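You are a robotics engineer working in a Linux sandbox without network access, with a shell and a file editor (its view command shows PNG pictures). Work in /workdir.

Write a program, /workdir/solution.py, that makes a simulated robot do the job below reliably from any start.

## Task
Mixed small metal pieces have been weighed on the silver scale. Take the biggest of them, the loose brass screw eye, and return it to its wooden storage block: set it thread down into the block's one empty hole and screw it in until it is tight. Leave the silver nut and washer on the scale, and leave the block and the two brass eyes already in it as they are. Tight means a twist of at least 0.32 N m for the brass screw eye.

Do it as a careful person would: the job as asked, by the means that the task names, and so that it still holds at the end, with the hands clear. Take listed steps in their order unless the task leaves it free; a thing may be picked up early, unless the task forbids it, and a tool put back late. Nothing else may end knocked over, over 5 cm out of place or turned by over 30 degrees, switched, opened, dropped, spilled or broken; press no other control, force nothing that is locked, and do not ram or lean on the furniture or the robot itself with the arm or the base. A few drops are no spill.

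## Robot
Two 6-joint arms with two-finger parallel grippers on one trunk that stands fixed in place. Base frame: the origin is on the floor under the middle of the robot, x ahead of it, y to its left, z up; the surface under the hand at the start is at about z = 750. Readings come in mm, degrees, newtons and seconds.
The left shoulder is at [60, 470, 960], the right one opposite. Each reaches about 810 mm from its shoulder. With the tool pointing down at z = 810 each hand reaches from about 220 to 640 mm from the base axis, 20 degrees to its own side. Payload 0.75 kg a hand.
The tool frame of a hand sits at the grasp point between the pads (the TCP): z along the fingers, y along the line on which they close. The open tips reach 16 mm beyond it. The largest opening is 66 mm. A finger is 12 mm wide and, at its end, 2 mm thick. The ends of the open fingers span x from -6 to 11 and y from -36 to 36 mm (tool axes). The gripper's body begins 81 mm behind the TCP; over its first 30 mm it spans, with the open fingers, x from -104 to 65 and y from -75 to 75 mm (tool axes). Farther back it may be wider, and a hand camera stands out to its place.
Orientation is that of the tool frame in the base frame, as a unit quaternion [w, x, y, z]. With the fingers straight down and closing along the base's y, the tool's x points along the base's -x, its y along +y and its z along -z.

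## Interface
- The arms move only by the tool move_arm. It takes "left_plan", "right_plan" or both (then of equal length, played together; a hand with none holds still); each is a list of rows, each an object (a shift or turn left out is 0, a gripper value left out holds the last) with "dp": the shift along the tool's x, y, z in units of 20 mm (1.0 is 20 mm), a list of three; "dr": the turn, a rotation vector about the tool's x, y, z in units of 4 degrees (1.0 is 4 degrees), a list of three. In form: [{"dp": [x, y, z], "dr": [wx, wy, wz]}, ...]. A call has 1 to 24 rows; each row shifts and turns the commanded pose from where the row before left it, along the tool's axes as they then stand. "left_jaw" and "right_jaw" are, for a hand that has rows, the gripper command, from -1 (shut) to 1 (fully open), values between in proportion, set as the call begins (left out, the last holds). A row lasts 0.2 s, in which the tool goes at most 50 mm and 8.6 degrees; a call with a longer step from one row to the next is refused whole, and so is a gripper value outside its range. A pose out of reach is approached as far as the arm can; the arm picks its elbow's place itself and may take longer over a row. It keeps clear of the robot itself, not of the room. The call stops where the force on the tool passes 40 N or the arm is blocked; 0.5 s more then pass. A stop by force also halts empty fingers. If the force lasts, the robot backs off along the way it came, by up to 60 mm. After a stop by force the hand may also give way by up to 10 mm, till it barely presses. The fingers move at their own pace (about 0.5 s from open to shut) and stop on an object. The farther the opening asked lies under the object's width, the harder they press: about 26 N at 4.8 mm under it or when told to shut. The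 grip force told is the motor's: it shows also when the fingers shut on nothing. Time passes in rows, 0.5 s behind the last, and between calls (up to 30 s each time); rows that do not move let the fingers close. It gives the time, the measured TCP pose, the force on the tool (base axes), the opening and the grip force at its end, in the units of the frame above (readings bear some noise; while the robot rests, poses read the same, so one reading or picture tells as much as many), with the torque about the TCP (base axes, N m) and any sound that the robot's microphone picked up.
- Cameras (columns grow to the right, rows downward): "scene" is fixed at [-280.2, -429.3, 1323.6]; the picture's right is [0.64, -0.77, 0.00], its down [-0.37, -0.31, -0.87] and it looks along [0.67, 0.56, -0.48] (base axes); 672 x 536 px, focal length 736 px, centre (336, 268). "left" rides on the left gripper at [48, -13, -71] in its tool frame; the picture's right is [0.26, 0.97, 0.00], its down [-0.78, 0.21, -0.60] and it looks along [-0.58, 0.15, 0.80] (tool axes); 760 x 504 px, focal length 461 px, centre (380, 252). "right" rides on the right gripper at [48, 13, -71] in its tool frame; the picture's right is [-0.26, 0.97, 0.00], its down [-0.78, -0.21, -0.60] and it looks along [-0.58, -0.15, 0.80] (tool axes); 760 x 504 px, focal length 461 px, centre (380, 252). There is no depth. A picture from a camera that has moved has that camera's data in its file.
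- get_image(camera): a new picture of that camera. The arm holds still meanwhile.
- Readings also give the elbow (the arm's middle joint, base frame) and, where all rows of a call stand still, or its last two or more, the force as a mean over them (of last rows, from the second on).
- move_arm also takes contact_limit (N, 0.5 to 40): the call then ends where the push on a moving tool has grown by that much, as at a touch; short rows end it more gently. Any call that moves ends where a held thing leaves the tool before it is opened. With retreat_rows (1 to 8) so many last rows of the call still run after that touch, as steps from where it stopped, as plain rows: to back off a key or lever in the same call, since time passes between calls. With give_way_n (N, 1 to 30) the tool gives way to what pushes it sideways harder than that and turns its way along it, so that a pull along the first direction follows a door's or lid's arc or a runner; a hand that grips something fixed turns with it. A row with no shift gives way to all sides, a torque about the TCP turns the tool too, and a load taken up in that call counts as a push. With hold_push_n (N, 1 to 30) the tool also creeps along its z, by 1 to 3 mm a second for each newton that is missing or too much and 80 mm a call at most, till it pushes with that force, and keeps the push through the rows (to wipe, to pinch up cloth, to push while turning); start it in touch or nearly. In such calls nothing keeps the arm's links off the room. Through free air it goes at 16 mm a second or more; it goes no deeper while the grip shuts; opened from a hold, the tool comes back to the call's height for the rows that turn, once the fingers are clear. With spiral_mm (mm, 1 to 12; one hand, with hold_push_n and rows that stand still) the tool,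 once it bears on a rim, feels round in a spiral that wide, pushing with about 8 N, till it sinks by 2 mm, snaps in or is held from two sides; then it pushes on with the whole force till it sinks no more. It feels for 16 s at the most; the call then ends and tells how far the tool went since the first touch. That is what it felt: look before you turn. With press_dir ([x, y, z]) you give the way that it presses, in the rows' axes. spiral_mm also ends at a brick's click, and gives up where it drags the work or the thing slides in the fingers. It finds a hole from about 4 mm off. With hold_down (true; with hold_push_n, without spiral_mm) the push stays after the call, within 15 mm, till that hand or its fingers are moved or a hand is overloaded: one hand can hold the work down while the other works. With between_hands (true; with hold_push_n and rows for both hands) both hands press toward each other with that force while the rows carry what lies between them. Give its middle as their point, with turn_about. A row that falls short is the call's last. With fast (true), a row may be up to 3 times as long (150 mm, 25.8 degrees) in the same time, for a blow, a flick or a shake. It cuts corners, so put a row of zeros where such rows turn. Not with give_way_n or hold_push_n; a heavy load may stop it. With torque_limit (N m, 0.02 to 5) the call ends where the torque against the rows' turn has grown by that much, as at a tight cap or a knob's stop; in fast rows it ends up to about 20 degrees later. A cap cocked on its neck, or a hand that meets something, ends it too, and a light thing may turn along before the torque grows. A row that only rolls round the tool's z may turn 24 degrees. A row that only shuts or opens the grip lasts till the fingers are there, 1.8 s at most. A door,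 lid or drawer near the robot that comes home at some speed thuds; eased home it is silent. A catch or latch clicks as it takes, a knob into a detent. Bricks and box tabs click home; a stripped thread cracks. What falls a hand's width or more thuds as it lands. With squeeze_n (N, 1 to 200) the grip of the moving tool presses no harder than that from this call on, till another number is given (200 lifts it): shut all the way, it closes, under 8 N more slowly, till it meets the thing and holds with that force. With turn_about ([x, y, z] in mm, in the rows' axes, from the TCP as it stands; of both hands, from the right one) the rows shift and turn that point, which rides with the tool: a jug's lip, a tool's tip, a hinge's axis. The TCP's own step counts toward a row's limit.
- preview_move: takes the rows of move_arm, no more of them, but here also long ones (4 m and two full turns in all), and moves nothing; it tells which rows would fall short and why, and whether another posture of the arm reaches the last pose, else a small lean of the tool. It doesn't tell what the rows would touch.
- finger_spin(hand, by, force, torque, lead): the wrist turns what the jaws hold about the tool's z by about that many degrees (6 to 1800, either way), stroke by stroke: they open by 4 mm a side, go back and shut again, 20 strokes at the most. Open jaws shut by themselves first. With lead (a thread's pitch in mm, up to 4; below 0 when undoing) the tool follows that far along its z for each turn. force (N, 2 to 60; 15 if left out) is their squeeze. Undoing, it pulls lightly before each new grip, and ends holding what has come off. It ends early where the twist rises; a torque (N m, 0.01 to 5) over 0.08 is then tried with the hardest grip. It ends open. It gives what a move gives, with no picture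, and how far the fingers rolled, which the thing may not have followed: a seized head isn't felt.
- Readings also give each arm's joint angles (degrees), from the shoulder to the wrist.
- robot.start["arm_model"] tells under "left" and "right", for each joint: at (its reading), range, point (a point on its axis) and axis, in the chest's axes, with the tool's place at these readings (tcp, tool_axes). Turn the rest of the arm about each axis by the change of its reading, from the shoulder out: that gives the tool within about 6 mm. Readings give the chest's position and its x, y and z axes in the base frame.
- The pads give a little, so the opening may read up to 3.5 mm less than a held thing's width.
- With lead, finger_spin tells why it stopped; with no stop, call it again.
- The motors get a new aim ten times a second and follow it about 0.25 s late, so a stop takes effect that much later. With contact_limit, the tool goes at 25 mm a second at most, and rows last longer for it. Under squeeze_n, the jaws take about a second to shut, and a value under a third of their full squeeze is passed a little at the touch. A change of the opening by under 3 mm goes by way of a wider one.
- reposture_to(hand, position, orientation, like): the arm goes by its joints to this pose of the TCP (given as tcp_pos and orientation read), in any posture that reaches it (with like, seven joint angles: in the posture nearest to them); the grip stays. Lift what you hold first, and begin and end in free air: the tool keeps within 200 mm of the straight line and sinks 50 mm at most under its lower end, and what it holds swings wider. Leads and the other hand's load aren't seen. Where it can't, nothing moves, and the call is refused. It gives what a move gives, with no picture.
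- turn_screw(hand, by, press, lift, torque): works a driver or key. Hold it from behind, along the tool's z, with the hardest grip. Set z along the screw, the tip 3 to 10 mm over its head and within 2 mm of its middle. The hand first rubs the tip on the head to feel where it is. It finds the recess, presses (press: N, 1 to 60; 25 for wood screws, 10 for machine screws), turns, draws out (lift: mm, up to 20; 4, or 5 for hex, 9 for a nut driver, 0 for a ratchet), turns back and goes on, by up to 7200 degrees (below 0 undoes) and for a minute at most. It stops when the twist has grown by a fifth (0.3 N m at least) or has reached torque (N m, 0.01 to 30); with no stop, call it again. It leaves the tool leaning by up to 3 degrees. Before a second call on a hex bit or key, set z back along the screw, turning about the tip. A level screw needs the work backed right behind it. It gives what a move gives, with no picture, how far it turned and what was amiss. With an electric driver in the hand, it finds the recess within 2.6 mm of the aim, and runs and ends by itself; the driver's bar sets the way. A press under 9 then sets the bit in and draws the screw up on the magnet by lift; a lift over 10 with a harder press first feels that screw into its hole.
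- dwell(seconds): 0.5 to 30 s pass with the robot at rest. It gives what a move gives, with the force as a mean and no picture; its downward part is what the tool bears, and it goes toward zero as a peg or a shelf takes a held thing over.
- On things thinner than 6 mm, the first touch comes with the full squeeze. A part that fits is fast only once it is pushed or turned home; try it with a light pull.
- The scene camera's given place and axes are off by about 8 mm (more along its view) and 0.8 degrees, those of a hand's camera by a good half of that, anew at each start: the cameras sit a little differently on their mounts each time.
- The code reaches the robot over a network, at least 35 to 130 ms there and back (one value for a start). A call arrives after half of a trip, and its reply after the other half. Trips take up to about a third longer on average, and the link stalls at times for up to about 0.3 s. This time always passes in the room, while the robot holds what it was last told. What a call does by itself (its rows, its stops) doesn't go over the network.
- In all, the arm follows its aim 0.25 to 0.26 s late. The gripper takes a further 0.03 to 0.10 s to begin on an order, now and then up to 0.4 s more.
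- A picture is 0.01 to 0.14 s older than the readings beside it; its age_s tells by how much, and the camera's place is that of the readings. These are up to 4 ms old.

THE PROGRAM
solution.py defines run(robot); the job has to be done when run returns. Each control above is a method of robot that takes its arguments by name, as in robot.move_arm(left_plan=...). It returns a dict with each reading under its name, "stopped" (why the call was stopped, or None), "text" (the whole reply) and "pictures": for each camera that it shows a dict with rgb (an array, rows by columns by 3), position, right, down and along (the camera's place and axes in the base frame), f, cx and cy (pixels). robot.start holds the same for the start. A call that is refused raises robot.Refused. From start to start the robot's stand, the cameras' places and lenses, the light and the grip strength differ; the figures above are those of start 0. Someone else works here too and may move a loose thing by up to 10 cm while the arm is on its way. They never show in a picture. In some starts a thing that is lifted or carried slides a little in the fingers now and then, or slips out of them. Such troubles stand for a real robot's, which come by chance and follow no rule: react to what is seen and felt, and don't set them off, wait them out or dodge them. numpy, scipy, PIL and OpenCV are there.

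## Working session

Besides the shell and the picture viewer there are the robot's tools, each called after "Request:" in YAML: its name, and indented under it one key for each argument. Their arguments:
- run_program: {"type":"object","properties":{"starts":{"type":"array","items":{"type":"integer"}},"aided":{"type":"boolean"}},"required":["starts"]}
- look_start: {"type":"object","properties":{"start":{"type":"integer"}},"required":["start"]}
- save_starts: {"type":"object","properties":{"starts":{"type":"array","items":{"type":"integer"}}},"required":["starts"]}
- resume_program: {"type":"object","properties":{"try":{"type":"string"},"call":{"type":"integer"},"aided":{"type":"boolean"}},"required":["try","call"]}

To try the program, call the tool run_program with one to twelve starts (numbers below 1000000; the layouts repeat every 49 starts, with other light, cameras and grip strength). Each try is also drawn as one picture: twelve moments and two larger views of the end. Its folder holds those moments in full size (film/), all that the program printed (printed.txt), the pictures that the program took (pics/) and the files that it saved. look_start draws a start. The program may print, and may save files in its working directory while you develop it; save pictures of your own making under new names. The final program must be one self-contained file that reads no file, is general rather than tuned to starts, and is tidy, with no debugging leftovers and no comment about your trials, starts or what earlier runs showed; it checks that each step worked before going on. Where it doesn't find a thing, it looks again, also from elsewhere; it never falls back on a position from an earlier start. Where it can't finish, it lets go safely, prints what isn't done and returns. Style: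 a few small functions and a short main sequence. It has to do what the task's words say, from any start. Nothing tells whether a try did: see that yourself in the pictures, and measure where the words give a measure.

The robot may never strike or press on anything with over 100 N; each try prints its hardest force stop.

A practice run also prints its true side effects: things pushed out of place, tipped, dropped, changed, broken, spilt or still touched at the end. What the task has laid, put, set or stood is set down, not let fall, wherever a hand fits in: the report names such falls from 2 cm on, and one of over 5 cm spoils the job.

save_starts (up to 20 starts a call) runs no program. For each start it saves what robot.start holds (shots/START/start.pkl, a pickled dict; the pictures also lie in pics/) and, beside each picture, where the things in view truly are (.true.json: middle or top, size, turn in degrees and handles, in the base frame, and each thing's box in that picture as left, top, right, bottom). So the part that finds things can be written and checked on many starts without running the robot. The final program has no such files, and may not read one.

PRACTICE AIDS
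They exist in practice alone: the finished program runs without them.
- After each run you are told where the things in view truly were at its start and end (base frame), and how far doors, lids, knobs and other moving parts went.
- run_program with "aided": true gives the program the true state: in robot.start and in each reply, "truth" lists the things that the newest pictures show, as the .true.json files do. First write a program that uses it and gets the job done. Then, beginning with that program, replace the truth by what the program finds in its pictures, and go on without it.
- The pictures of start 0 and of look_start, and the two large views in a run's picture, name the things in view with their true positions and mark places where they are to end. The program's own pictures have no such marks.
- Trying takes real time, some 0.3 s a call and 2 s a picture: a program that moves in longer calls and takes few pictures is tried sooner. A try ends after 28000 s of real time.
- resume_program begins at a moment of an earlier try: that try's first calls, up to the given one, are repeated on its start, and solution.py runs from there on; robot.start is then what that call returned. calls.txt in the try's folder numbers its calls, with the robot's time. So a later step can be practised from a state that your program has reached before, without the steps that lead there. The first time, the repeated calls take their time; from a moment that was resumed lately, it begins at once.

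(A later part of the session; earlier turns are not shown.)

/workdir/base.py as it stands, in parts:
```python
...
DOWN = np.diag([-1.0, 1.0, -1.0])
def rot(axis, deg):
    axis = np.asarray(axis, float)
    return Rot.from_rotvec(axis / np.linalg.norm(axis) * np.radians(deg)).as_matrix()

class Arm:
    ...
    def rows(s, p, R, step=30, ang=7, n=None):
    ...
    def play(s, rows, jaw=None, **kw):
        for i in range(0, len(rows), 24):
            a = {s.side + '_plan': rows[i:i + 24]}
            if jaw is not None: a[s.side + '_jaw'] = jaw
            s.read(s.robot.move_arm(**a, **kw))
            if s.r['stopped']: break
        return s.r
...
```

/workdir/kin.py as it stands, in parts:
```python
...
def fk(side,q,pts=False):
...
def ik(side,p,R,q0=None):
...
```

```bash
cd /workdir; head -24 runs/007_start0/printed.txt
```

```text
right go [310. -70. 880.] err [ 0.5 -2.7  3.2] rot [-0.2 -0.1  0. ] f [ -8.  -13.9   0.6] t [-0.23  0.3  -0.04] w 66.0 None
zero [0, 0, 0] [ 0.7 -1.8  2.7] [-0.1 -0.1  0. ] [ -7.6 -13.    1.1] [57.9 28.  84.4 -0.2 67.6 57.9] 3.0
zero [0, 0, 0] [ 0.8 -1.6  2.7] [-0.1 -0.2  0. ] [ -7.4 -12.1   0.8] [57.9 28.  84.4 -0.2 67.6 57.9] 3.7
zero [0, 0, 0] [ 0.9 -1.4  2.8] [-0.1 -0.2  0. ] [ -7.2 -11.1   1.3] [57.9 28.  84.3 -0.2 67.6 57.9] 4.5
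[ 0.9 -0.4  2.9]
s [1.5, 0, 0] [1.6 0.5 3.6] [ 0.1 -0.5  0. ] [ -9.4 -14.7  -0.7] [57.9 28.2 84.  -0.2 67.6 58. ] 10.8
s [1.5, 0, 0] [2.8 0.6 3.3] [ 0.2 -0.5 -0.1] [-11.1 -14.7  -1.2] [57.8 28.3 83.8 -0.2 67.6 58. ] 11.5
s [1.5, 0, 0] [4.3 0.9 3.8] [ 0.2 -0.5 -0.1] [-11.2 -14.4  -1. ] [57.7 28.4 83.5 -0.2 67.8 57.9] 12.3
s [1.5, 0, 0] [5.7 1.  3.4] [ 0.1 -0.5 -0.1] [ -9.  -15.2   0. ] [57.6 28.6 83.3 -0.2 67.8 57.7] 13.0
s [1.5, 0, 0] [7.2 0.8 2.7] [ 0.1 -0.3 -0.2] [-10.7 -14.1  -1.1] [57.4 28.8 83.1 -0.2 67.9 57.6] 13.8
s [1.5, 0, 0] [8.6 0.8 3.3] [ 0.1 -0.3 -0.2] [ -9.7 -14.8  -0.7] [57.3 28.9 82.8 -0.2 68.  57.5] 14.6
s [-1.5, 0, 0] [9.2 0.5 3.1] [ 0.1 -0.3 -0.2] [-6.3 -9.5  1.7] [57.2 28.9 82.7 -0.2 68.  57.4] 15.3
s [-1.5, 0, 0] [8.9 0.8 3. ] [ 0.1 -0.3 -0.1] [-1.9 -4.5  2.4] [57.2 29.  82.7 -0.2 68.  57.4] 16.1
s [-1.5, 0, 0] [7.2 1.5 2.9] [ 0.1 -0.5  0. ] [0.5 1.3 3.5] [57.5 29.  82.7 -0.2 68.  57.5] 16.8
s [-1.5, 0, 0] [5.7 1.3 1.8] [-0.1 -0.2  0. ] [4.6 6.2 3.1] [57.6 29.  83.  -0.2 68.  57.7] 17.6
s [-1.5, 0, 0] [ 3.8  0.4 -0.1] [-0.3 -0.1  0. ] [4.1 7.3 2.2] [57.8 29.  83.4 -0.2 67.9 57.8] 18.4
s [-1.5, 0, 0] [ 2.1  0.1 -1.8] [-0.5  0.   0. ] [6.5 7.8 2.7] [57.9 29.  83.7 -0.2 67.7 57.9] 19.1
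s [0, 1.5, 0] [ 1.8  0.2 -1.9] [-0.5  0.   0. ] [2.6 3.1 1.6] [57.9 29.  83.7 -0.2 67.7 58. ] 19.9
s [0, 1.5, 0] [ 1.1  0.6 -2. ] [-0.5  0.   0. ] [-3.8 -6.6 -0.8] [58.  29.  83.7 -0.2 67.7 58.1] 20.6
s [0, 1.5, 0] [ 0.4  2.6 -0.6] [-0.2 -0.1  0. ] [ -7.3 -12.9  -1.1] [58.2 29.  83.5 -0.2 67.7 58.2] 21.4
s [0, 1.5, 0] [1.  4.5 1.3] [ 0.  -0.3  0. ] [ -8.2 -13.8  -1.3] [58.3 29.  83.  -0.2 67.8 58.3] 22.1
s [0, 1.5, 0] [1.8 6.5 3. ] [ 0.1 -0.5  0. ] [ -8.5 -15.2  -1.3] [58.3 29.2 82.4 -0.2 68.1 58.4] 22.9
s [0, 1.5, 0] [1.5 7.7 2.3] [ 0.1 -0.5  0. ] [ -9.1 -15.1   0. ] [58.4 29.4 82.1 -0.2 68.2 58.5] 23.7
s [0, -1.5, 0] [1.5 7.8 2.3] [ 0.1 -0.5  0. ] [-2.4 -3.5  0.3] [58.4 29.4 82.1 -0.2 68.2 58.5] 24.4
```

```bash
cd /workdir; cat > exp3.py <<'E'
def run(robot):
    rng=np.random.default_rng(0)
    log=[]
    for side,P0 in (('right',[310,-120,900.]),('left',[330,140,860.])):
        A=Arm(robot,side)
        cp,cR=A.p.copy(),A.R.copy()
        def to(p,R,tag,hold=0):
            nonlocal cp,cR
            A.p,A.R=cp,cR
            A.play(A.rows(p,R)+[{'dp':[0,0,0]}]*hold)
            cp,cR=np.array(p,float),R
            log.append(dict(side=side,tag=tag,cp=cp,cR=cR,p=A.p,R=A.R,q=A.q,f=A.f,t=A.t,time=A.r['time'],stop=A.r['stopped']))
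        to(cp,cR,'zero',3)
        for i in range(12):
            p=P0+rng.uniform(-20,20,3); R=DOWN@rot(rng.normal(size=3),4)
            to(p,R,'big')
            to(p,R,'hold',2)
            for k in range(3):
                p=p+rng.normal(size=3)*3; R=R@rot(rng.normal(size=3),1)
                to(p,R,'small')
        to([330,300 if side=='left' else -330,1000],DOWN,'away')
    pickle.dump((log,robot.start['arm_model']),open('log.pkl','wb'))
E
cat base.py exp3.py > solution.py
```

```text
(no output)
```

Request:
run_program:
  starts: [0,2]
  aided: true

```text
start 0: the program ran to its end; ended at 114 s after 124 calls; force stops 0; side effects: none; picture: runs/008_start0/film.png
truly, at the start (base frame, mm): test block middle [310.0, -130.0, 772.0], turned -90.0 degrees; brass screw eye middle [310.0, -190.0, 804.0], turned -90.0 degrees; brass screw eye middle [310.0, -130.0, 804.0], turned -90.0 degrees; brass screw eye middle [330.0, 191.0, 771.0], turned -95.0 degrees; parts scale tare button middle [244.0, 155.0, 769.0], slid to -0.0 (shut 0.0, open 2.0); parts scale middle [330.0, 210.0, 759.0], turned -90.0 degrees; nut middle [390.0, 250.0, 772.0], turned -90.0 degrees; washer middle [290.0, 265.0, 769.0], turned -90.0 degrees; spring clamp middle [647.0, 40.0, 796.0], turned 60.0 degrees; screw eye middle [646.0, -67.0, 793.0], turned -75.0 degrees; clamp lever middle [662.0, 33.0, 796.0], turned to -0.0 degrees (shut 0.0, open 27.0); clamp lever middle [709.0, -82.0, 796.0], turned to -0.0 degrees (shut 0.0, open 27.0); spring clamp middle [708.0, -66.0, 796.0], turned 1.0 degrees
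truly, at the end (base frame, mm): test block middle [310.0, -130.0, 772.0], turned -90.0 degrees; brass screw eye middle [310.0, -190.0, 804.0], turned -90.0 degrees; washer middle [290.0, 265.0, 769.0], turned -90.0 degrees; nut middle [390.0, 250.0, 772.0], turned -90.0 degrees; parts scale middle [330.0, 210.0, 759.0], turned -90.0 degrees; brass screw eye middle [330.0, 191.0, 771.0], turned -95.0 degrees; brass screw eye middle [310.0, -130.0, 804.0], turned -90.0 degrees; parts scale tare button middle [244.0, 155.0, 769.0], slid to -0.0 (shut 0.0, open 2.0); clamp tray middle [512.0, 410.0, 766.0], turned -90.0 degrees; eye tray middle [512.0, 565.0, 766.0], turned -90.0 degrees
truly, parts that move: parts scale tare button slides from 0 (shut) to 2 (open) mm: -0 at the start, -0 to -0 on the way, -0 at the end; clamp lever turns from 0 (shut) to 27 (open) degrees: -0 at the start, -0 to -0 on the way, -0 at the end; clamp lever turns from 0 (shut) to 27 (open) degrees: -0 at the start, -0 to -0 on the way, -0 at the end; clamp lever turns from 0 (shut) to 27 (open) degrees: -0 at the start, -0 to -0 on the way, -0 at the end

start 2: the program ran to its end; ended at 115 s after 124 calls; force stops 0; side effects: none; picture: runs/008_start2/film.png
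truly, at the start (base frame, mm): test block middle [310.0, -180.0, 772.0], turned -90.0 degrees; brass screw eye middle [330.0, 141.0, 771.0], turned -95.0 degrees; parts scale middle [330.0, 160.0, 759.0], turned -90.0 degrees; parts scale tare button middle [244.0, 105.0, 769.0], slid to -0.0 (shut 0.0, open 2.0); nut middle [390.0, 200.0, 772.0], turned -90.0 degrees; washer middle [290.0, 215.0, 769.0], turned -90.0 degrees; brass screw eye middle [310.0, -180.0, 804.0], turned -90.0 degrees; brass screw eye middle [310.0, -240.0, 804.0], turned -90.0 degrees; spring clamp middle [647.0, -9.0, 796.0], turned 60.0 degrees; clamp lever middle [662.0, -17.0, 796.0], turned to -0.0 degrees (shut 0.0, open 27.0); screw eye middle [646.0, -116.0, 793.0], turned -74.0 degrees; clamp tray middle [512.0, 360.0, 766.0], turned -90.0 degrees; foam pad middle [685.0, -42.0, 770.0]; screw eye middle [725.0, -6.0, 793.0], turned -109.0 degrees
truly, at the end (base frame, mm): test block middle [310.0, -180.0, 772.0], turned -90.0 degrees; brass screw eye middle [310.0, -240.0, 804.0], turned -90.0 degrees; brass screw eye middle [310.0, -180.0, 804.0], turned -90.0 degrees; washer middle [290.0, 215.0, 769.0], turned -90.0 degrees; nut middle [390.0, 200.0, 772.0], turned -90.0 degrees; parts scale middle [330.0, 160.0, 759.0], turned -90.0 degrees; brass screw eye middle [330.0, 141.0, 771.0], turned -95.0 degrees; clamp tray middle [512.0, 360.0, 766.0], turned -90.0 degrees; parts scale tare button middle [244.0, 105.0, 769.0], slid to -0.0 (shut 0.0, open 2.0); eye tray middle [512.0, 515.0, 766.0], turned -90.0 degrees; capture button middle [525.0, -620.0, 784.0], slid to -0.0 (shut 0.0, open 2.0); screw eye middle [646.0, -116.0, 793.0], turned -74.0 degrees
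truly, parts that move: parts scale tare button slides from 0 (shut) to 2 (open) mm: -0 at the start, -0 to -0 on the way, -0 at the end; clamp lever turns from 0 (shut) to 27 (open) degrees: -0 at the start, -0 to -0 on the way, -0 at the end; clamp lever turns from 0 (shut) to 27 (open) degrees: -0 at the start, -0 to -0 on the way, -0 at the end; clamp lever turns from 0 (shut) to 27 (open) degrees: -0 at the start, -0 to -0 on the way, -0 at the end; capture button slides from 0 (shut) to 2 (open) mm: -0 at the start, -0 to -0 on the way, -0 at the end
```

```bash
cd /workdir; cat > an3.py <<'E'
import sys
import kin
from kin import *
np.set_printoptions(linewidth=200,suppress=True,precision=2)
log,model=pickle.load(open(sys.argv[1],'rb')); kin.M=model
idx=[0,1,3,4,5,6]
def jac(side,q):
    p,R=fk(side,q); J=[]
    for i in idx:
        qq=q.copy(); qq[i]+=.01; p2,R2=fk(side,qq)
        J.append(np.r_[(p2-p)/1000,Rot.from_matrix(R2@R.T).as_rotvec()]/np.radians(.01))
    return np.array(J).T
last=None
for l in log:
    if l['side']!=sys.argv[2]: continue
    qc,_=ik(l['side'],l['cp'],l['cR'],l['q']); qm,_=ik(l['side'],l['p'],l['R'],l['q'])
    tau=jac(l['side'],l['q']).T@np.r_[l['f'],l['t']]
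    print(f"{l['tag']:5s} e",(qc-qm)[idx],'dq',((qm-last)[idx] if last is not None else ''),'tau',tau)
    last=qm
E
python3 an3.py runs/008_start0/log.pkl right | head -45
```

```text
zero  e [-0.01 -0.01  0.04 -0.   -0.02 -0.01] dq  tau [0.29 0.86 1.78 0.2  0.56 0.03]
big   e [ 0.31  0.7   0.32 -0.24 -0.21  0.6 ] dq [ 13.24   9.84  17.39  -3.21 -29.96  16.95] tau [-0.52 -2.27 -1.82 -0.14 -0.03  0.04]
hold  e [ 0.23  0.65  0.22 -0.13 -0.    0.46] dq [ 0.07  0.05  0.1  -0.12 -0.21  0.14] tau [-0.05 -1.9  -1.47  0.02  0.07 -0.01]
small e [-0.05  0.65  0.07  0.15 -0.22  0.16] dq [ 0.01  0.39  0.02 -0.17 -1.04  0.02] tau [-0.11 -1.52 -0.39  0.07  0.65  0.03]
small e [ 0.14 -0.28  0.38  0.15 -0.22 -0.02] dq [ 0.56 -0.01  2.03 -0.19 -2.3   0.78] tau [-0.33 -1.12 -3.3  -0.32 -1.51 -0.06]
small e [ 0.12  0.65 -0.4   0.09  0.23  0.25] dq [ 0.52 -0.06 -0.5  -0.91  0.52  0.96] tau [-0.64  1.18  4.72  0.02  2.46  0.04]
big   e [-0.33 -1.49 -0.35  0.61  0.31 -0.54] dq [-1.83 -2.17 -2.85  4.8   5.8  -5.41] tau [ 0.17  3.18  1.94 -0.04 -0.29 -0.01]
hold  e [-0.24 -1.54 -0.12  0.43  0.15 -0.49] dq [-0.09  0.04 -0.23  0.18  0.16 -0.05] tau [ 0.11  2.87  1.26 -0.07 -0.63 -0.02]
small e [ 0.1  -1.41 -0.05  0.17  0.2   0.13] dq [ 0.04 -0.01 -0.19  0.    0.77  0.39] tau [-0.33  3.12  1.68 -0.15 -0.52 -0.  ]
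small e [ 0.11 -1.53 -0.19  0.    0.41  0.26] dq [ 0.54 -0.17  0.09 -0.7   0.35  1.41] tau [-0.07  3.36  1.81  0.07 -0.52  0.  ]
small e [-0.27 -0.71 -0.03  0.61 -0.11 -0.14] dq [-0.15 -0.   -1.57  0.04  1.32  0.4 ] tau [ 0.12  2.54  3.39 -0.07  0.97 -0.06]
big   e [ 0.1   0.27  0.5   0.61  0.05 -0.08] dq [ 2.35 -0.03  0.35  1.84 -2.33  1.03] tau [ 0.09 -1.96 -2.22 -0.13 -0.41 -0.14]
hold  e [ 0.09  0.22  0.5   0.5   0.03 -0.06] dq [ 0.01  0.06 -0.    0.11  0.01 -0.03] tau [-0.3  -1.27 -1.72 -0.29 -0.38 -0.12]
small e [ 0.26 -0.09  0.65  0.01  0.05  0.38] dq [ 0.78 -0.    0.03 -0.57  0.06  0.55] tau [-0.38 -0.78 -0.11 -0.06 -0.02  0.  ]
small e [-0.12 -1.32  0.49  0.57 -0.1  -0.3 ] dq [-0.12  0.    0.97  0.4   0.2  -0.64] tau [-0.01  0.08 -4.05 -0.02 -2.59 -0.01]
small e [-0.28 -0.85 -0.28  0.8  -0.25 -0.36] dq [-0.34 -0.04 -0.21  0.4  -0.06 -0.39] tau [ 0.44  2.49  2.71 -0.02  0.85 -0.1 ]
big   e [ 0.02  0.63 -0.37  0.07  0.3  -0.1 ] dq [-1.47  5.97 -7.58  0.18  6.44 -4.74] tau [0.66 1.5  5.3  0.24 2.9  0.04]
hold  e [ 0.07  0.56 -0.26 -0.03  0.19 -0.02] dq [-0.05  0.07 -0.11  0.1   0.11 -0.08] tau [0.38 1.25 5.05 0.2  2.83 0.03]
small e [ 0.03  0.53 -0.2   0.34  0.02  0.07] dq [ 0.66  0.75 -1.24 -0.87  1.43  0.41] tau [0.11 0.93 5.01 0.11 3.   0.03]
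small e [-0.14  0.4   0.53  0.44 -0.11 -0.24] dq [ 0.04  0.16  0.04 -0.04 -0.12  0.96] tau [ 0.13 -2.5  -2.13  0.19 -0.12  0.01]
small e [ 0.12  0.62 -0.33  0.08  0.19  0.17] dq [ 0.64  0.73 -0.52 -0.33  0.67  0.3 ] tau [ 0.08  1.55  5.42  0.07  2.99 -0.04]
big   e [ 0.23 -1.79  0.51 -0.16 -0.19  0.15] dq [ 1.42 -4.54  6.03 -2.42 -6.49  1.99] tau [-0.41  0.21 -4.8  -0.14 -3.24 -0.01]
hold  e [ 0.23 -1.77  0.43 -0.16 -0.13  0.26] dq [-0.   -0.02  0.08  0.   -0.06 -0.12] tau [-0.08  0.25 -4.73  0.   -3.19 -0.01]
small e [-0.07 -1.3  -0.15  0.52 -0.29 -0.55] dq [ 0.02  0.03 -0.09  0.11  0.12 -0.48] tau [-0.23  2.74  2.47 -0.2   0.65 -0.03]
small e [ 0.05 -0.73  0.4   0.29 -0.36 -0.03] dq [ 0.7  -0.02 -0.   -0.91 -1.03  0.96] tau [-0.37 -0.45 -2.24 -0.1  -1.13 -0.02]
small e [-0.28 -0.71 -0.06  0.78 -0.14 -0.4 ] dq [-0.01 -0.04  0.05  0.53  0.3  -0.  ] tau [ 0.38  2.2   2.79  0.03  0.75 -0.09]
big   e [-0.34 -1.61  0.04  0.31 -0.1  -0.35] dq [-2.82 -0.19 -0.12  0.41  5.36 -3.51] tau [-0.03  2.82  0.53  0.09 -1.19  0.06]
hold  e [-0.3  -1.51  0.03  0.31 -0.19 -0.31] dq [-0.04 -0.1   0.01 -0.    0.09 -0.04] tau [ 0.23  2.22 -0.12  0.16 -1.41  0.05]
small e [-0.15 -1.33  0.42 -0.03 -0.32 -0.44] dq [-0.05 -0.33  0.73 -0.2  -0.95 -0.42] tau [ 0.16  0.14 -4.65  0.23 -3.08  0.08]
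small e [-0.1  -1.22  0.12  0.39 -0.   -0.28] dq [ 0.59  0.01 -0.08 -0.91  0.58  1.25] tau [-0.38  1.28 -1.49 -0.11 -1.95 -0.03]
small e [-0.08  0.77 -0.63  0.23  0.34  0.03] dq [-0.06 -0.02 -0.81 -0.21  0.13  0.11] tau [-0.03  0.94  4.82  0.23  2.77 -0.02]
big   e [-0.25 -1.57  0.44  0.15 -0.43 -0.1 ] dq [-3.48 -1.84  4.43 -0.36 -6.66 -0.03] tau [ 0.11  0.1  -4.72  0.07 -3.1   0.04]
hold  e [-0.24 -1.27 -0.08  0.39  0.08 -0.21] dq [-0.01 -0.3   0.51 -0.24 -0.51  0.12] tau [ 0.35  0.35 -4.37  0.19 -2.89  0.04]
small e [ 0.21 -1.26  0.17  0.07 -0.09 -0.01] dq [ 0.44  0.   -0.03 -0.57 -0.44  0.58] tau [ 0.01  0.36 -3.9   0.02 -2.55  0.04]
small e [-0.04 -1.71  0.54  0.24 -0.38 -0.53] dq [ 0.03 -0.41  0.75 -0.54 -0.28 -0.4 ] tau [ 0.33 -0.01 -5.06  0.09 -3.17  0.03]
small e [-0.37 -1.11  0.01  0.66 -0.02 -0.4 ] dq [-0.33 -0.15  0.14  0.6   0.05 -1.28] tau [ 0.42  1.72 -0.58  0.06 -1.23 -0.03]
big   e [ 0.08  0.84 -0.69  0.53  0.61  0.06] dq [ 0.56  2.16 -7.35  4.27 10.39  0.68] tau [ 0.43  0.8   4.56  0.01  2.69 -0.08]
hold  e [ 0.04  0.71 -0.46  0.5   0.35  0.13] dq [ 0.04  0.13 -0.23  0.02  0.26 -0.08] tau [-0.02  1.35  4.99 -0.2   2.66 -0.09]
small e [ 0.13  0.58 -0.37 -0.09  0.16  0.5 ] dq [-0.01  0.11 -0.47 -0.04  0.03  0.46] tau [-0.17  0.83  4.4  -0.03  2.57 -0.  ]
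small e [ 0.13 -0.37  0.48  0.75 -0.19 -0.14] dq [ 0.14  0.03  0.71  0.11 -0.67  0.33] tau [-0.13 -1.41 -3.18 -0.16 -1.32 -0.04]
small e [ 0.13  0.33 -0.29  0.35  0.42  0.13] dq [ 0.42  0.03 -0.06  0.06  0.34 -0.06] tau [-0.17  1.03  3.92  0.03  2.03  0.03]
big   e [ 0.26  0.55  0.37  0.08 -0.34  0.4 ] dq [ 3.65  0.53  1.53 -1.21 -6.44  7.74] tau [-0.45 -1.97 -1.61 -0.06 -0.    0.03]
hold  e [ 0.18  0.59  0.11  0.19 -0.07  0.26] dq [ 0.09 -0.05  0.26 -0.11 -0.27  0.13] tau [ 0.22 -2.17 -1.47  0.18  0.16  0.03]
small e [ 0.18  0.23  0.6   0.23 -0.32  0.15] dq [ 0.68 -0.02  0.42 -0.93 -0.07  0.59] tau [-0.33 -2.24 -2.23 -0.06 -0.4   0.01]
small e [-0.   -0.31  0.21  0.61  0.   -0.44] dq [ 0.76  0.1   0.57 -0.08 -0.3   0.11] tau [-0.41 -1.31 -2.8  -0.32 -1.08  0.01]
```

```bash
cd /workdir; cat > an3b.py <<'E'
import sys
import kin
from kin import *
np.set_printoptions(linewidth=200,suppress=True,precision=2)
idx=[0,1,3,4,5,6]
for f in sys.argv[1:]:
  log,model=pickle.load(open(f,'rb')); kin.M=model
  for side in ('right','left'):
    last=None; E=[];Dq=[];T=[]
    for l in log:
        if l['side']!=side: continue
        qc,_=ik(l['side'],l['cp'],l['cR'],l['q']); qm,_=ik(l['side'],l['p'],l['R'],l['q'])
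        if last is not None and l['tag'] in('big','small'): E.append((qc-qm)[idx]); Dq.append((qm-last)[idx])
        last=qm
    E=np.array(E);Dq=np.array(Dq)
    print(f,side)
    for j in range(6):
        a=E[Dq[:,j]>.25,j]; b=E[Dq[:,j]<-.25,j]
        print(j,f'hi {a.mean():.2f}+-{a.std():.2f} ({len(a)})  lo {b.mean():.2f}+-{b.std():.2f} ({len(b)})  half {(a.mean()-b.mean())/2:.2f} range {E[:,j].min():.2f} {E[:,j].max():.2f}')
E
python3 an3b.py runs/008_start0/log.pkl runs/008_start2/log.pkl
```

```text
runs/008_start0/log.pkl right
0 hi 0.12+-0.10 (22)  lo -0.22+-0.13 (9)  half 0.17 range -0.38 0.31
1 hi 0.66+-0.10 (8)  lo -1.59+-0.14 (9)  half 1.13 range -1.79 0.84
2 hi 0.50+-0.15 (17)  lo -0.39+-0.21 (14)  half 0.44 range -0.82 0.86
3 hi 0.60+-0.13 (11)  lo 0.15+-0.18 (23)  half 0.22 range -0.24 0.80
4 hi 0.21+-0.25 (18)  lo -0.27+-0.16 (19)  half 0.24 range -0.63 0.67
5 hi 0.10+-0.21 (27)  lo -0.35+-0.15 (12)  half 0.23 range -0.81 0.60
runs/008_start0/log.pkl left
0 hi 0.26+-0.09 (13)  lo -0.03+-0.04 (12)  half 0.14 range -0.31 0.43
1 hi 0.83+-0.18 (10)  lo -1.11+-0.82 (7)  half 0.97 range -1.61 1.07
2 hi 0.56+-0.19 (14)  lo -0.60+-0.20 (14)  half 0.58 range -0.93 0.86
3 hi 0.20+-0.18 (13)  lo -0.22+-0.16 (19)  half 0.21 range -0.56 0.69
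4 hi 0.36+-0.15 (17)  lo -0.12+-0.16 (17)  half 0.24 range -0.50 0.62
5 hi 0.40+-0.19 (17)  lo -0.18+-0.21 (12)  half 0.29 range -0.45 0.70
runs/008_start2/log.pkl right
0 hi 0.15+-0.08 (21)  lo -0.22+-0.07 (9)  half 0.19 range -0.40 0.31
1 hi 0.53+-0.18 (10)  lo -1.56+-0.18 (8)  half 1.05 range -1.91 0.82
2 hi 0.56+-0.21 (17)  lo -0.45+-0.15 (13)  half 0.51 range -0.81 0.93
3 hi 0.40+-0.19 (12)  lo -0.08+-0.14 (22)  half 0.24 range -0.38 0.75
4 hi 0.16+-0.20 (17)  lo -0.53+-0.20 (20)  half 0.34 range -0.83 0.64
5 hi 0.06+-0.22 (26)  lo -0.31+-0.20 (12)  half 0.19 range -0.60 0.40
runs/008_start2/log.pkl left
0 hi 0.20+-0.09 (13)  lo -0.15+-0.08 (13)  half 0.17 range -0.29 0.41
1 hi 1.05+-0.07 (9)  lo -1.26+-0.11 (7)  half 1.16 range -1.44 1.21
2 hi 0.38+-0.18 (17)  lo -0.51+-0.22 (18)  half 0.44 range -0.85 0.61
3 hi 0.11+-0.16 (15)  lo -0.32+-0.19 (19)  half 0.21 range -0.65 0.42
4 hi 0.22+-0.26 (16)  lo -0.40+-0.21 (18)  half 0.31 range -0.71 0.66
5 hi 0.31+-0.20 (19)  lo -0.26+-0.21 (13)  half 0.29 range -0.64 0.77
```

```bash
cd /workdir; cat > rect.py <<'E'
import pickle,numpy as np,cv2
out=[]
for nm in ['a2','a3']:
    r=pickle.load(open(f'runs/006_start0/{nm}.pkl','rb')); c=r['pictures']['left']
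    s=12; a=np.radians(85); ex=np.array([np.cos(a),np.sin(a),0]); ey=np.array([np.sin(a),-np.cos(a),0])
    u,v=np.meshgrid(np.arange(-55*s,55*s)/s,np.arange(-25*s,25*s)/s)
    P=np.array([330,191,771.5])+u[...,None]*ex+v[...,None]*ey
    d=P-c['position']; z=d@c['along']
    im=cv2.remap(c['rgb'],(c['cx']+c['f']*(d@c['right'])/z).astype('f4'),(c['cy']+c['f']*(d@c['down'])/z).astype('f4'),cv2.INTER_CUBIC)
    for k in range(0,110,10): cv2.line(im,(k*s,0),(k*s,12),(255,0,0),1)
    out.append(im)
cv2.imwrite('v/m.png',np.vstack(out)[...,::-1])
E
python3 rect.py
```

```text
(no output)
```

View /workdir/v/m.png

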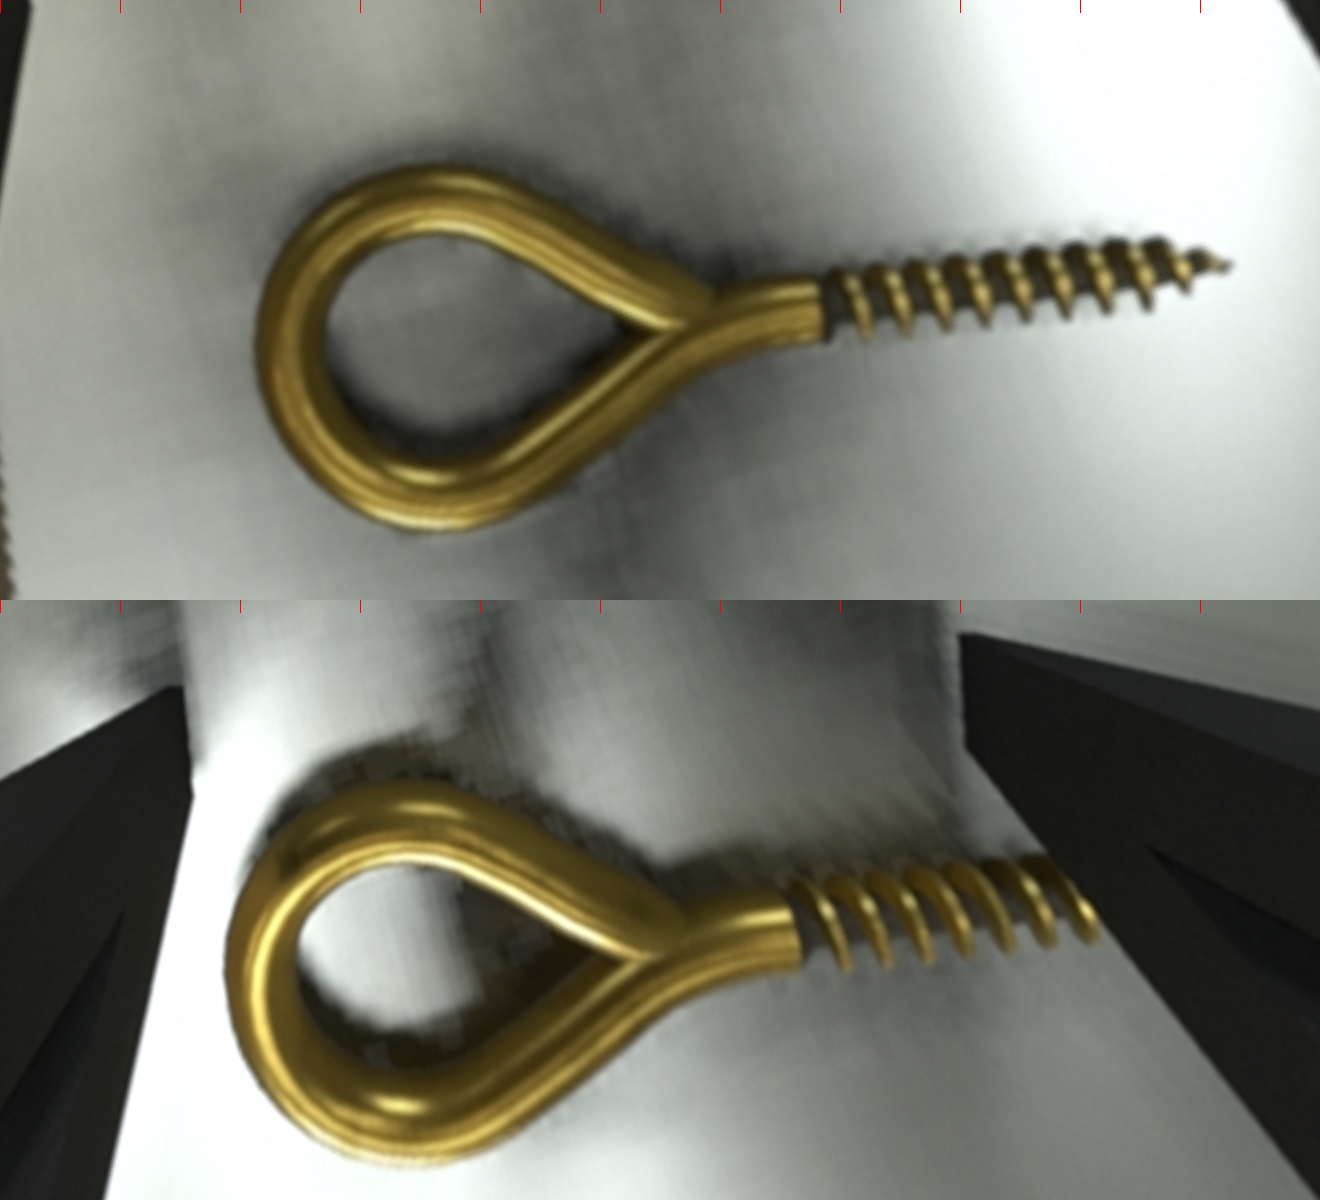

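```bash
cd /workdir; cat > base.py <<'E'
import numpy as np, pickle, time, cv2
from scipy.spatial.transform import Rotation as Rot
from scipy.optimize import least_squares
np.set_printoptions(linewidth=200, suppress=True, precision=2)

DOWN = np.diag([-1.0, 1.0, -1.0])
JOINTS = [0, 1, 3, 4, 5, 6]
PLAY = np.radians([0.15, 1.05, 0.4, 0.15, 0.15, 0.15])
STILL = {'dp': [0, 0, 0]}

def unit(v):
    v = np.asarray(v, float)
    return v / np.linalg.norm(v)

def rot(axis, deg):
    return Rot.from_rotvec(unit(axis) * np.radians(deg)).as_matrix()

def rotvec(R):
    return Rot.from_matrix(R).as_rotvec()

def turn(v):
    return Rot.from_rotvec(v).as_matrix()

def frame(z, x):
    z = unit(z)
    x = unit(np.asarray(x, float) - z * np.dot(x, z))
    return np.column_stack([x, np.cross(z, x), z])

def rows_between(a, b, step=30.0, angle=7.0):
    (p0, R0), (p1, R1) = a, b
    spin = rotvec(R0.T @ R1)
    n = int(max(1, np.ceil(np.linalg.norm(p1 - p0) / step), np.ceil(np.degrees(np.linalg.norm(spin)) / angle)))
    return [{'dp': ((R0 @ turn(spin * i / n)).T @ (p1 - p0) / n / 20).tolist(),
             'dr': (np.degrees(spin) / n / 4).tolist()} for i in range(n)]

class Arm:
    def __init__(self, robot, side):
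        self.robot, self.side = robot, side
        m = robot.start['arm_model'][side]
        chest = np.array(robot.start['chest position'])
        self.at = np.radians(m['at'])[JOINTS]
        self.points = np.array(m['point'])[JOINTS] + chest
        self.axes = np.array(m['axis'])[JOINTS]
        self.tcp, self.tool = np.array(m['tcp']) + chest, Rot.from_matrix(np.array(m['tool_axes']).T).as_matrix()
        self.bias = np.zeros(6)
        self.read(robot.start)
        self.aim = self.p, self.R

    def forward(self, q):
        R, t, pivots, axes = np.eye(3), np.zeros(3), [], []
        for point, axis, angle in zip(self.points, self.axes, q - self.at):
            pivots.append(R @ point + t)
            axes.append(R @ unit(axis))
            Ri = turn(unit(axis) * angle)
            t, R = t + R @ (point - Ri @ point), R @ Ri
        p = R @ self.tcp + t
        return p, R @ self.tool, np.vstack([np.cross(axes, p - np.array(pivots)).T, 200 * np.array(axes).T])

    def inverse(self, p, R, q):
        for _ in range(30):
            p0, R0, J = self.forward(q)
            miss = np.r_[p - p0, 200 * rotvec(R @ R0.T)]
            if np.linalg.norm(miss) < 0.005:
                break
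            step = np.linalg.solve(J.T @ J + 4 * np.eye(6), J.T @ miss)
            q = q + step * min(1, 0.3 / np.abs(step).max())
        return q

    def read(self, reply):
        self.reply = reply
        w, x, y, z = reply[self.side + '_orientation']
        self.p, self.R = np.array(reply[self.side + '_tcp_pos'], float), Rot.from_quat([x, y, z, w]).as_matrix()
        self.q = self.inverse(self.p, self.R, np.radians(reply[self.side + '_joint angles'])[JOINTS])
        self.f = np.array(reply[self.side + '_wrist_force'])
        self.t = np.array(reply[self.side + '_wrist_torque'])
        self.width = reply[self.side + '_gripper_width']
        return reply

    def lost(self):
        self.aim = self.forward(self.q + self.bias)[:2]

    def play(self, rows, jaw=None, **options):
        if jaw is not None:
            options[self.side + '_jaw'] = jaw
        for i in range(0, len(rows), 24):
            self.read(self.robot.move_arm(**{self.side + '_plan': rows[i:i + 24]}, **options))
            if self.reply['stopped']:
                self.lost()
                return False
        return True

    def move(self, p, R=None, jaw=None, step=30.0, angle=7.0, hold=0, **options):
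        p, R = np.asarray(p, float), self.R if R is None else R
        q = self.q
        for k in np.linspace(0, 1, 6)[1:]:
            before = q
            q = self.inverse(self.p + (p - self.p) * k, self.R @ turn(rotvec(self.R.T @ R) * k), q)
        way = np.sign(q - before) * (np.abs(q - self.q) > np.radians(0.06))
        lead = self.bias + way * PLAY
        near = np.linalg.norm(p - self.p) < 60
        start = self.forward(self.q + lead)[:2] if near else self.aim
        rows = rows_between(self.aim, start) if near else []
        self.aim = self.forward(q + lead)[:2]
        if not self.play(rows + rows_between(start, self.aim, step, angle) + [STILL] * hold, jaw, **options):
            return False
        self.bias += np.clip(q - self.q, -0.03, 0.03) * GAIN
        return True

    def go(self, p, R=None, jaw=None, tol=1.0, tries=4, **options):
        R = self.R if R is None else R
        for i in range(tries):
            ok = self.move(p, R, jaw, **options)
            if not ok or np.linalg.norm(self.p - p) < tol and np.linalg.norm(rotvec(self.R @ R.T)) < np.radians(0.6 * tol):
                break
        self.say(f'go {np.asarray(p)} n={i+1} err {self.p - p} {np.degrees(rotvec(self.R @ R.T))}')
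        return ok

    def say(self, s=''):
        print(self.side, s, 'p', self.p, 'f', self.f, 't', self.t, 'w', self.width, self.reply['stopped'] or '')

    def snap(self, name=None, cam=None):
        r = self.robot.get_image(camera=cam or self.side)
        if name: pickle.dump({**self.reply, **r}, open(name + '.pkl', 'wb'))
        return r
GAIN=0.8
E
cat > exp4.py <<'E'
def run(robot):
    global PLAY, GAIN
    A=Arm(robot,'right'); P0=np.array([310,-120,900.])
    A.go(P0,DOWN)
    for play,gain,hold in (([0.15,1.05,.4,.15,.15,.15],.8,0),([0.2,1.1,.5,.25,.28,.27],.6,0),([0.1,1.0,.3,.1,.1,.1],.6,2),([0.15,1.05,.4,.15,.15,.15],.4,0)):
        PLAY=np.radians(play); GAIN=gain
        rng=np.random.default_rng(0); E=[]
        for i in range(14):
            p=P0+rng.uniform(-1,1,3)*(15 if i%2==0 else 0) if i%2==0 else p+rng.normal(size=3)*2
            e=[]
            for k in range(3):
                A.move(p,DOWN,hold=hold); e.append(np.linalg.norm(A.p+A.R[:,2]*55-(p+DOWN[:,2]*55)))
            p1=A.p+A.R[:,2]*55
            A.read(robot.dwell(seconds=2)); e.append(np.linalg.norm(A.p+A.R[:,2]*55-p1))
            E.append(e)
        E=np.array(E); print(play,gain,hold,'mean',E.mean(0),'max',E.max(0),np.degrees(A.bias))
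E
cat base.py exp4.py > solution.py
```

```text
(no output)
```

Request:
run_program:
  starts: [0]
  aided: true

```text
start 0: the program ran to its end; ended at 329 s after 228 calls; force stops 0; side effects: none; picture: runs/009_start0/film.png
truly, at the start (base frame, mm): test block middle [310.0, -130.0, 772.0], turned -90.0 degrees; brass screw eye middle [310.0, -190.0, 804.0], turned -90.0 degrees; brass screw eye middle [310.0, -130.0, 804.0], turned -90.0 degrees; brass screw eye middle [330.0, 191.0, 771.0], turned -95.0 degrees; parts scale tare button middle [244.0, 155.0, 769.0], slid to -0.0 (shut 0.0, open 2.0); parts scale middle [330.0, 210.0, 759.0], turned -90.0 degrees; nut middle [390.0, 250.0, 772.0], turned -90.0 degrees; washer middle [290.0, 265.0, 769.0], turned -90.0 degrees; spring clamp middle [647.0, 40.0, 796.0], turned 60.0 degrees; screw eye middle [646.0, -67.0, 793.0], turned -75.0 degrees; clamp lever middle [662.0, 33.0, 796.0], turned to -0.0 degrees (shut 0.0, open 27.0); clamp lever middle [709.0, -82.0, 796.0], turned to -0.0 degrees (shut 0.0, open 27.0); spring clamp middle [708.0, -66.0, 796.0], turned 1.0 degrees
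truly, at the end (base frame, mm): test block middle [310.0, -130.0, 772.0], turned -90.0 degrees; brass screw eye middle [310.0, -130.0, 804.0], turned -90.0 degrees; brass screw eye middle [310.0, -190.0, 804.0], turned -90.0 degrees; brass screw eye middle [330.0, 191.0, 771.0], turned -95.0 degrees; parts scale tare button middle [244.0, 155.0, 769.0], slid to -0.0 (shut 0.0, open 2.0); parts scale middle [330.0, 210.0, 759.0], turned -90.0 degrees; nut middle [390.0, 250.0, 772.0], turned -90.0 degrees; washer middle [290.0, 265.0, 769.0], turned -90.0 degrees; screw eye middle [646.0, -67.0, 793.0], turned -75.0 degrees; spring clamp middle [647.0, 40.0, 796.0], turned 60.0 degrees; clamp lever middle [662.0, 33.0, 796.0], turned to -0.0 degrees (shut 0.0, open 27.0); clamp lever middle [709.0, -82.0, 796.0], turned to -0.0 degrees (shut 0.0, open 27.0); spring clamp middle [708.0, -66.0, 796.0], turned 1.0 degrees; foam pad middle [685.0, 8.0, 770.0]
truly, parts that move: parts scale tare button slides from 0 (shut) to 2 (open) mm: -0 at the start, -0 to -0 on the way, -0 at the end; clamp lever turns from 0 (shut) to 27 (open) degrees: -0 at the start, -0 to -0 on the way, -0 at the end; clamp lever turns from 0 (shut) to 27 (open) degrees: -0 at the start, -0 to -0 on the way, -0 at the end
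right go [ 310. -120.  900.] n=4 err [1.8 0.4 2.2] [ 0.57 -0.23 -0.11] p [ 311.8 -119.6  902.2] f [ 7.8 12.5 -3.8] t [-0.18  0.    0.  ] w 66.0 
[0.15, 1.05, 0.4, 0.15, 0.15, 0.15] 0.8 0 mean [1.67 1.21 1.37 0.74] max [3.45 2.58 2.4  1.83] [ 0.01 -0.52  0.07  0.22  0.15 -0.36]
[0.2, 1.1, 0.5, 0.25, 0.28, 0.27] 0.6 0 mean [1.49 1.19 1.32 0.72] max [2.92 2.55 2.37 1.82] [-0.08 -0.45  0.35  0.27 -0.27 -0.34]
[0.1, 1.0, 0.3, 0.1, 0.1, 0.1] 0.6 2 mean [1.34 1.15 0.81 0.64] max [2.65 2.25 1.93 1.28] [ 0.05 -0.54  0.4   0.34 -0.44 -0.1 ]
[0.15, 1.05, 0.4, 0.15, 0.15, 0.15] 0.4 0 mean [1.28 1.05 1.06 0.69] max [3.12 2.36 1.9  1.89] [-0.08 -0.36  0.31  0.32 -0.35 -0.01]
```

```bash
cd /workdir; sed -i 's/PLAY = np.radians(\[0.15, 1.05, 0.4, 0.15, 0.15, 0.15\])/PLAY = np.radians([0.12, 1.02, 0.35, 0.1, 0.1, 0.1])/; s/^GAIN=0.8/GAIN=0.55/; s/angle=7.0, hold=0/angle=7.0, hold=1/' base.py; python3 - <<'E'
import pickle,numpy as np,cv2
rows=[]
for nm,side in [('a1','left'),('a3','left'),('a6','right')]:
    im=pickle.load(open(f'runs/006_start0/{nm}.pkl','rb'))['pictures'][side]['rgb']
    g=(255*(im/255.)**.5).astype('u1')
    rows.append(cv2.resize(g[100:320,130:650],None,fx=3,fy=3,interpolation=cv2.INTER_CUBIC))
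cv2.imwrite('v/m.png',np.vstack(rows[1:])[...,::-1])
E
```

```text
(no output)
```

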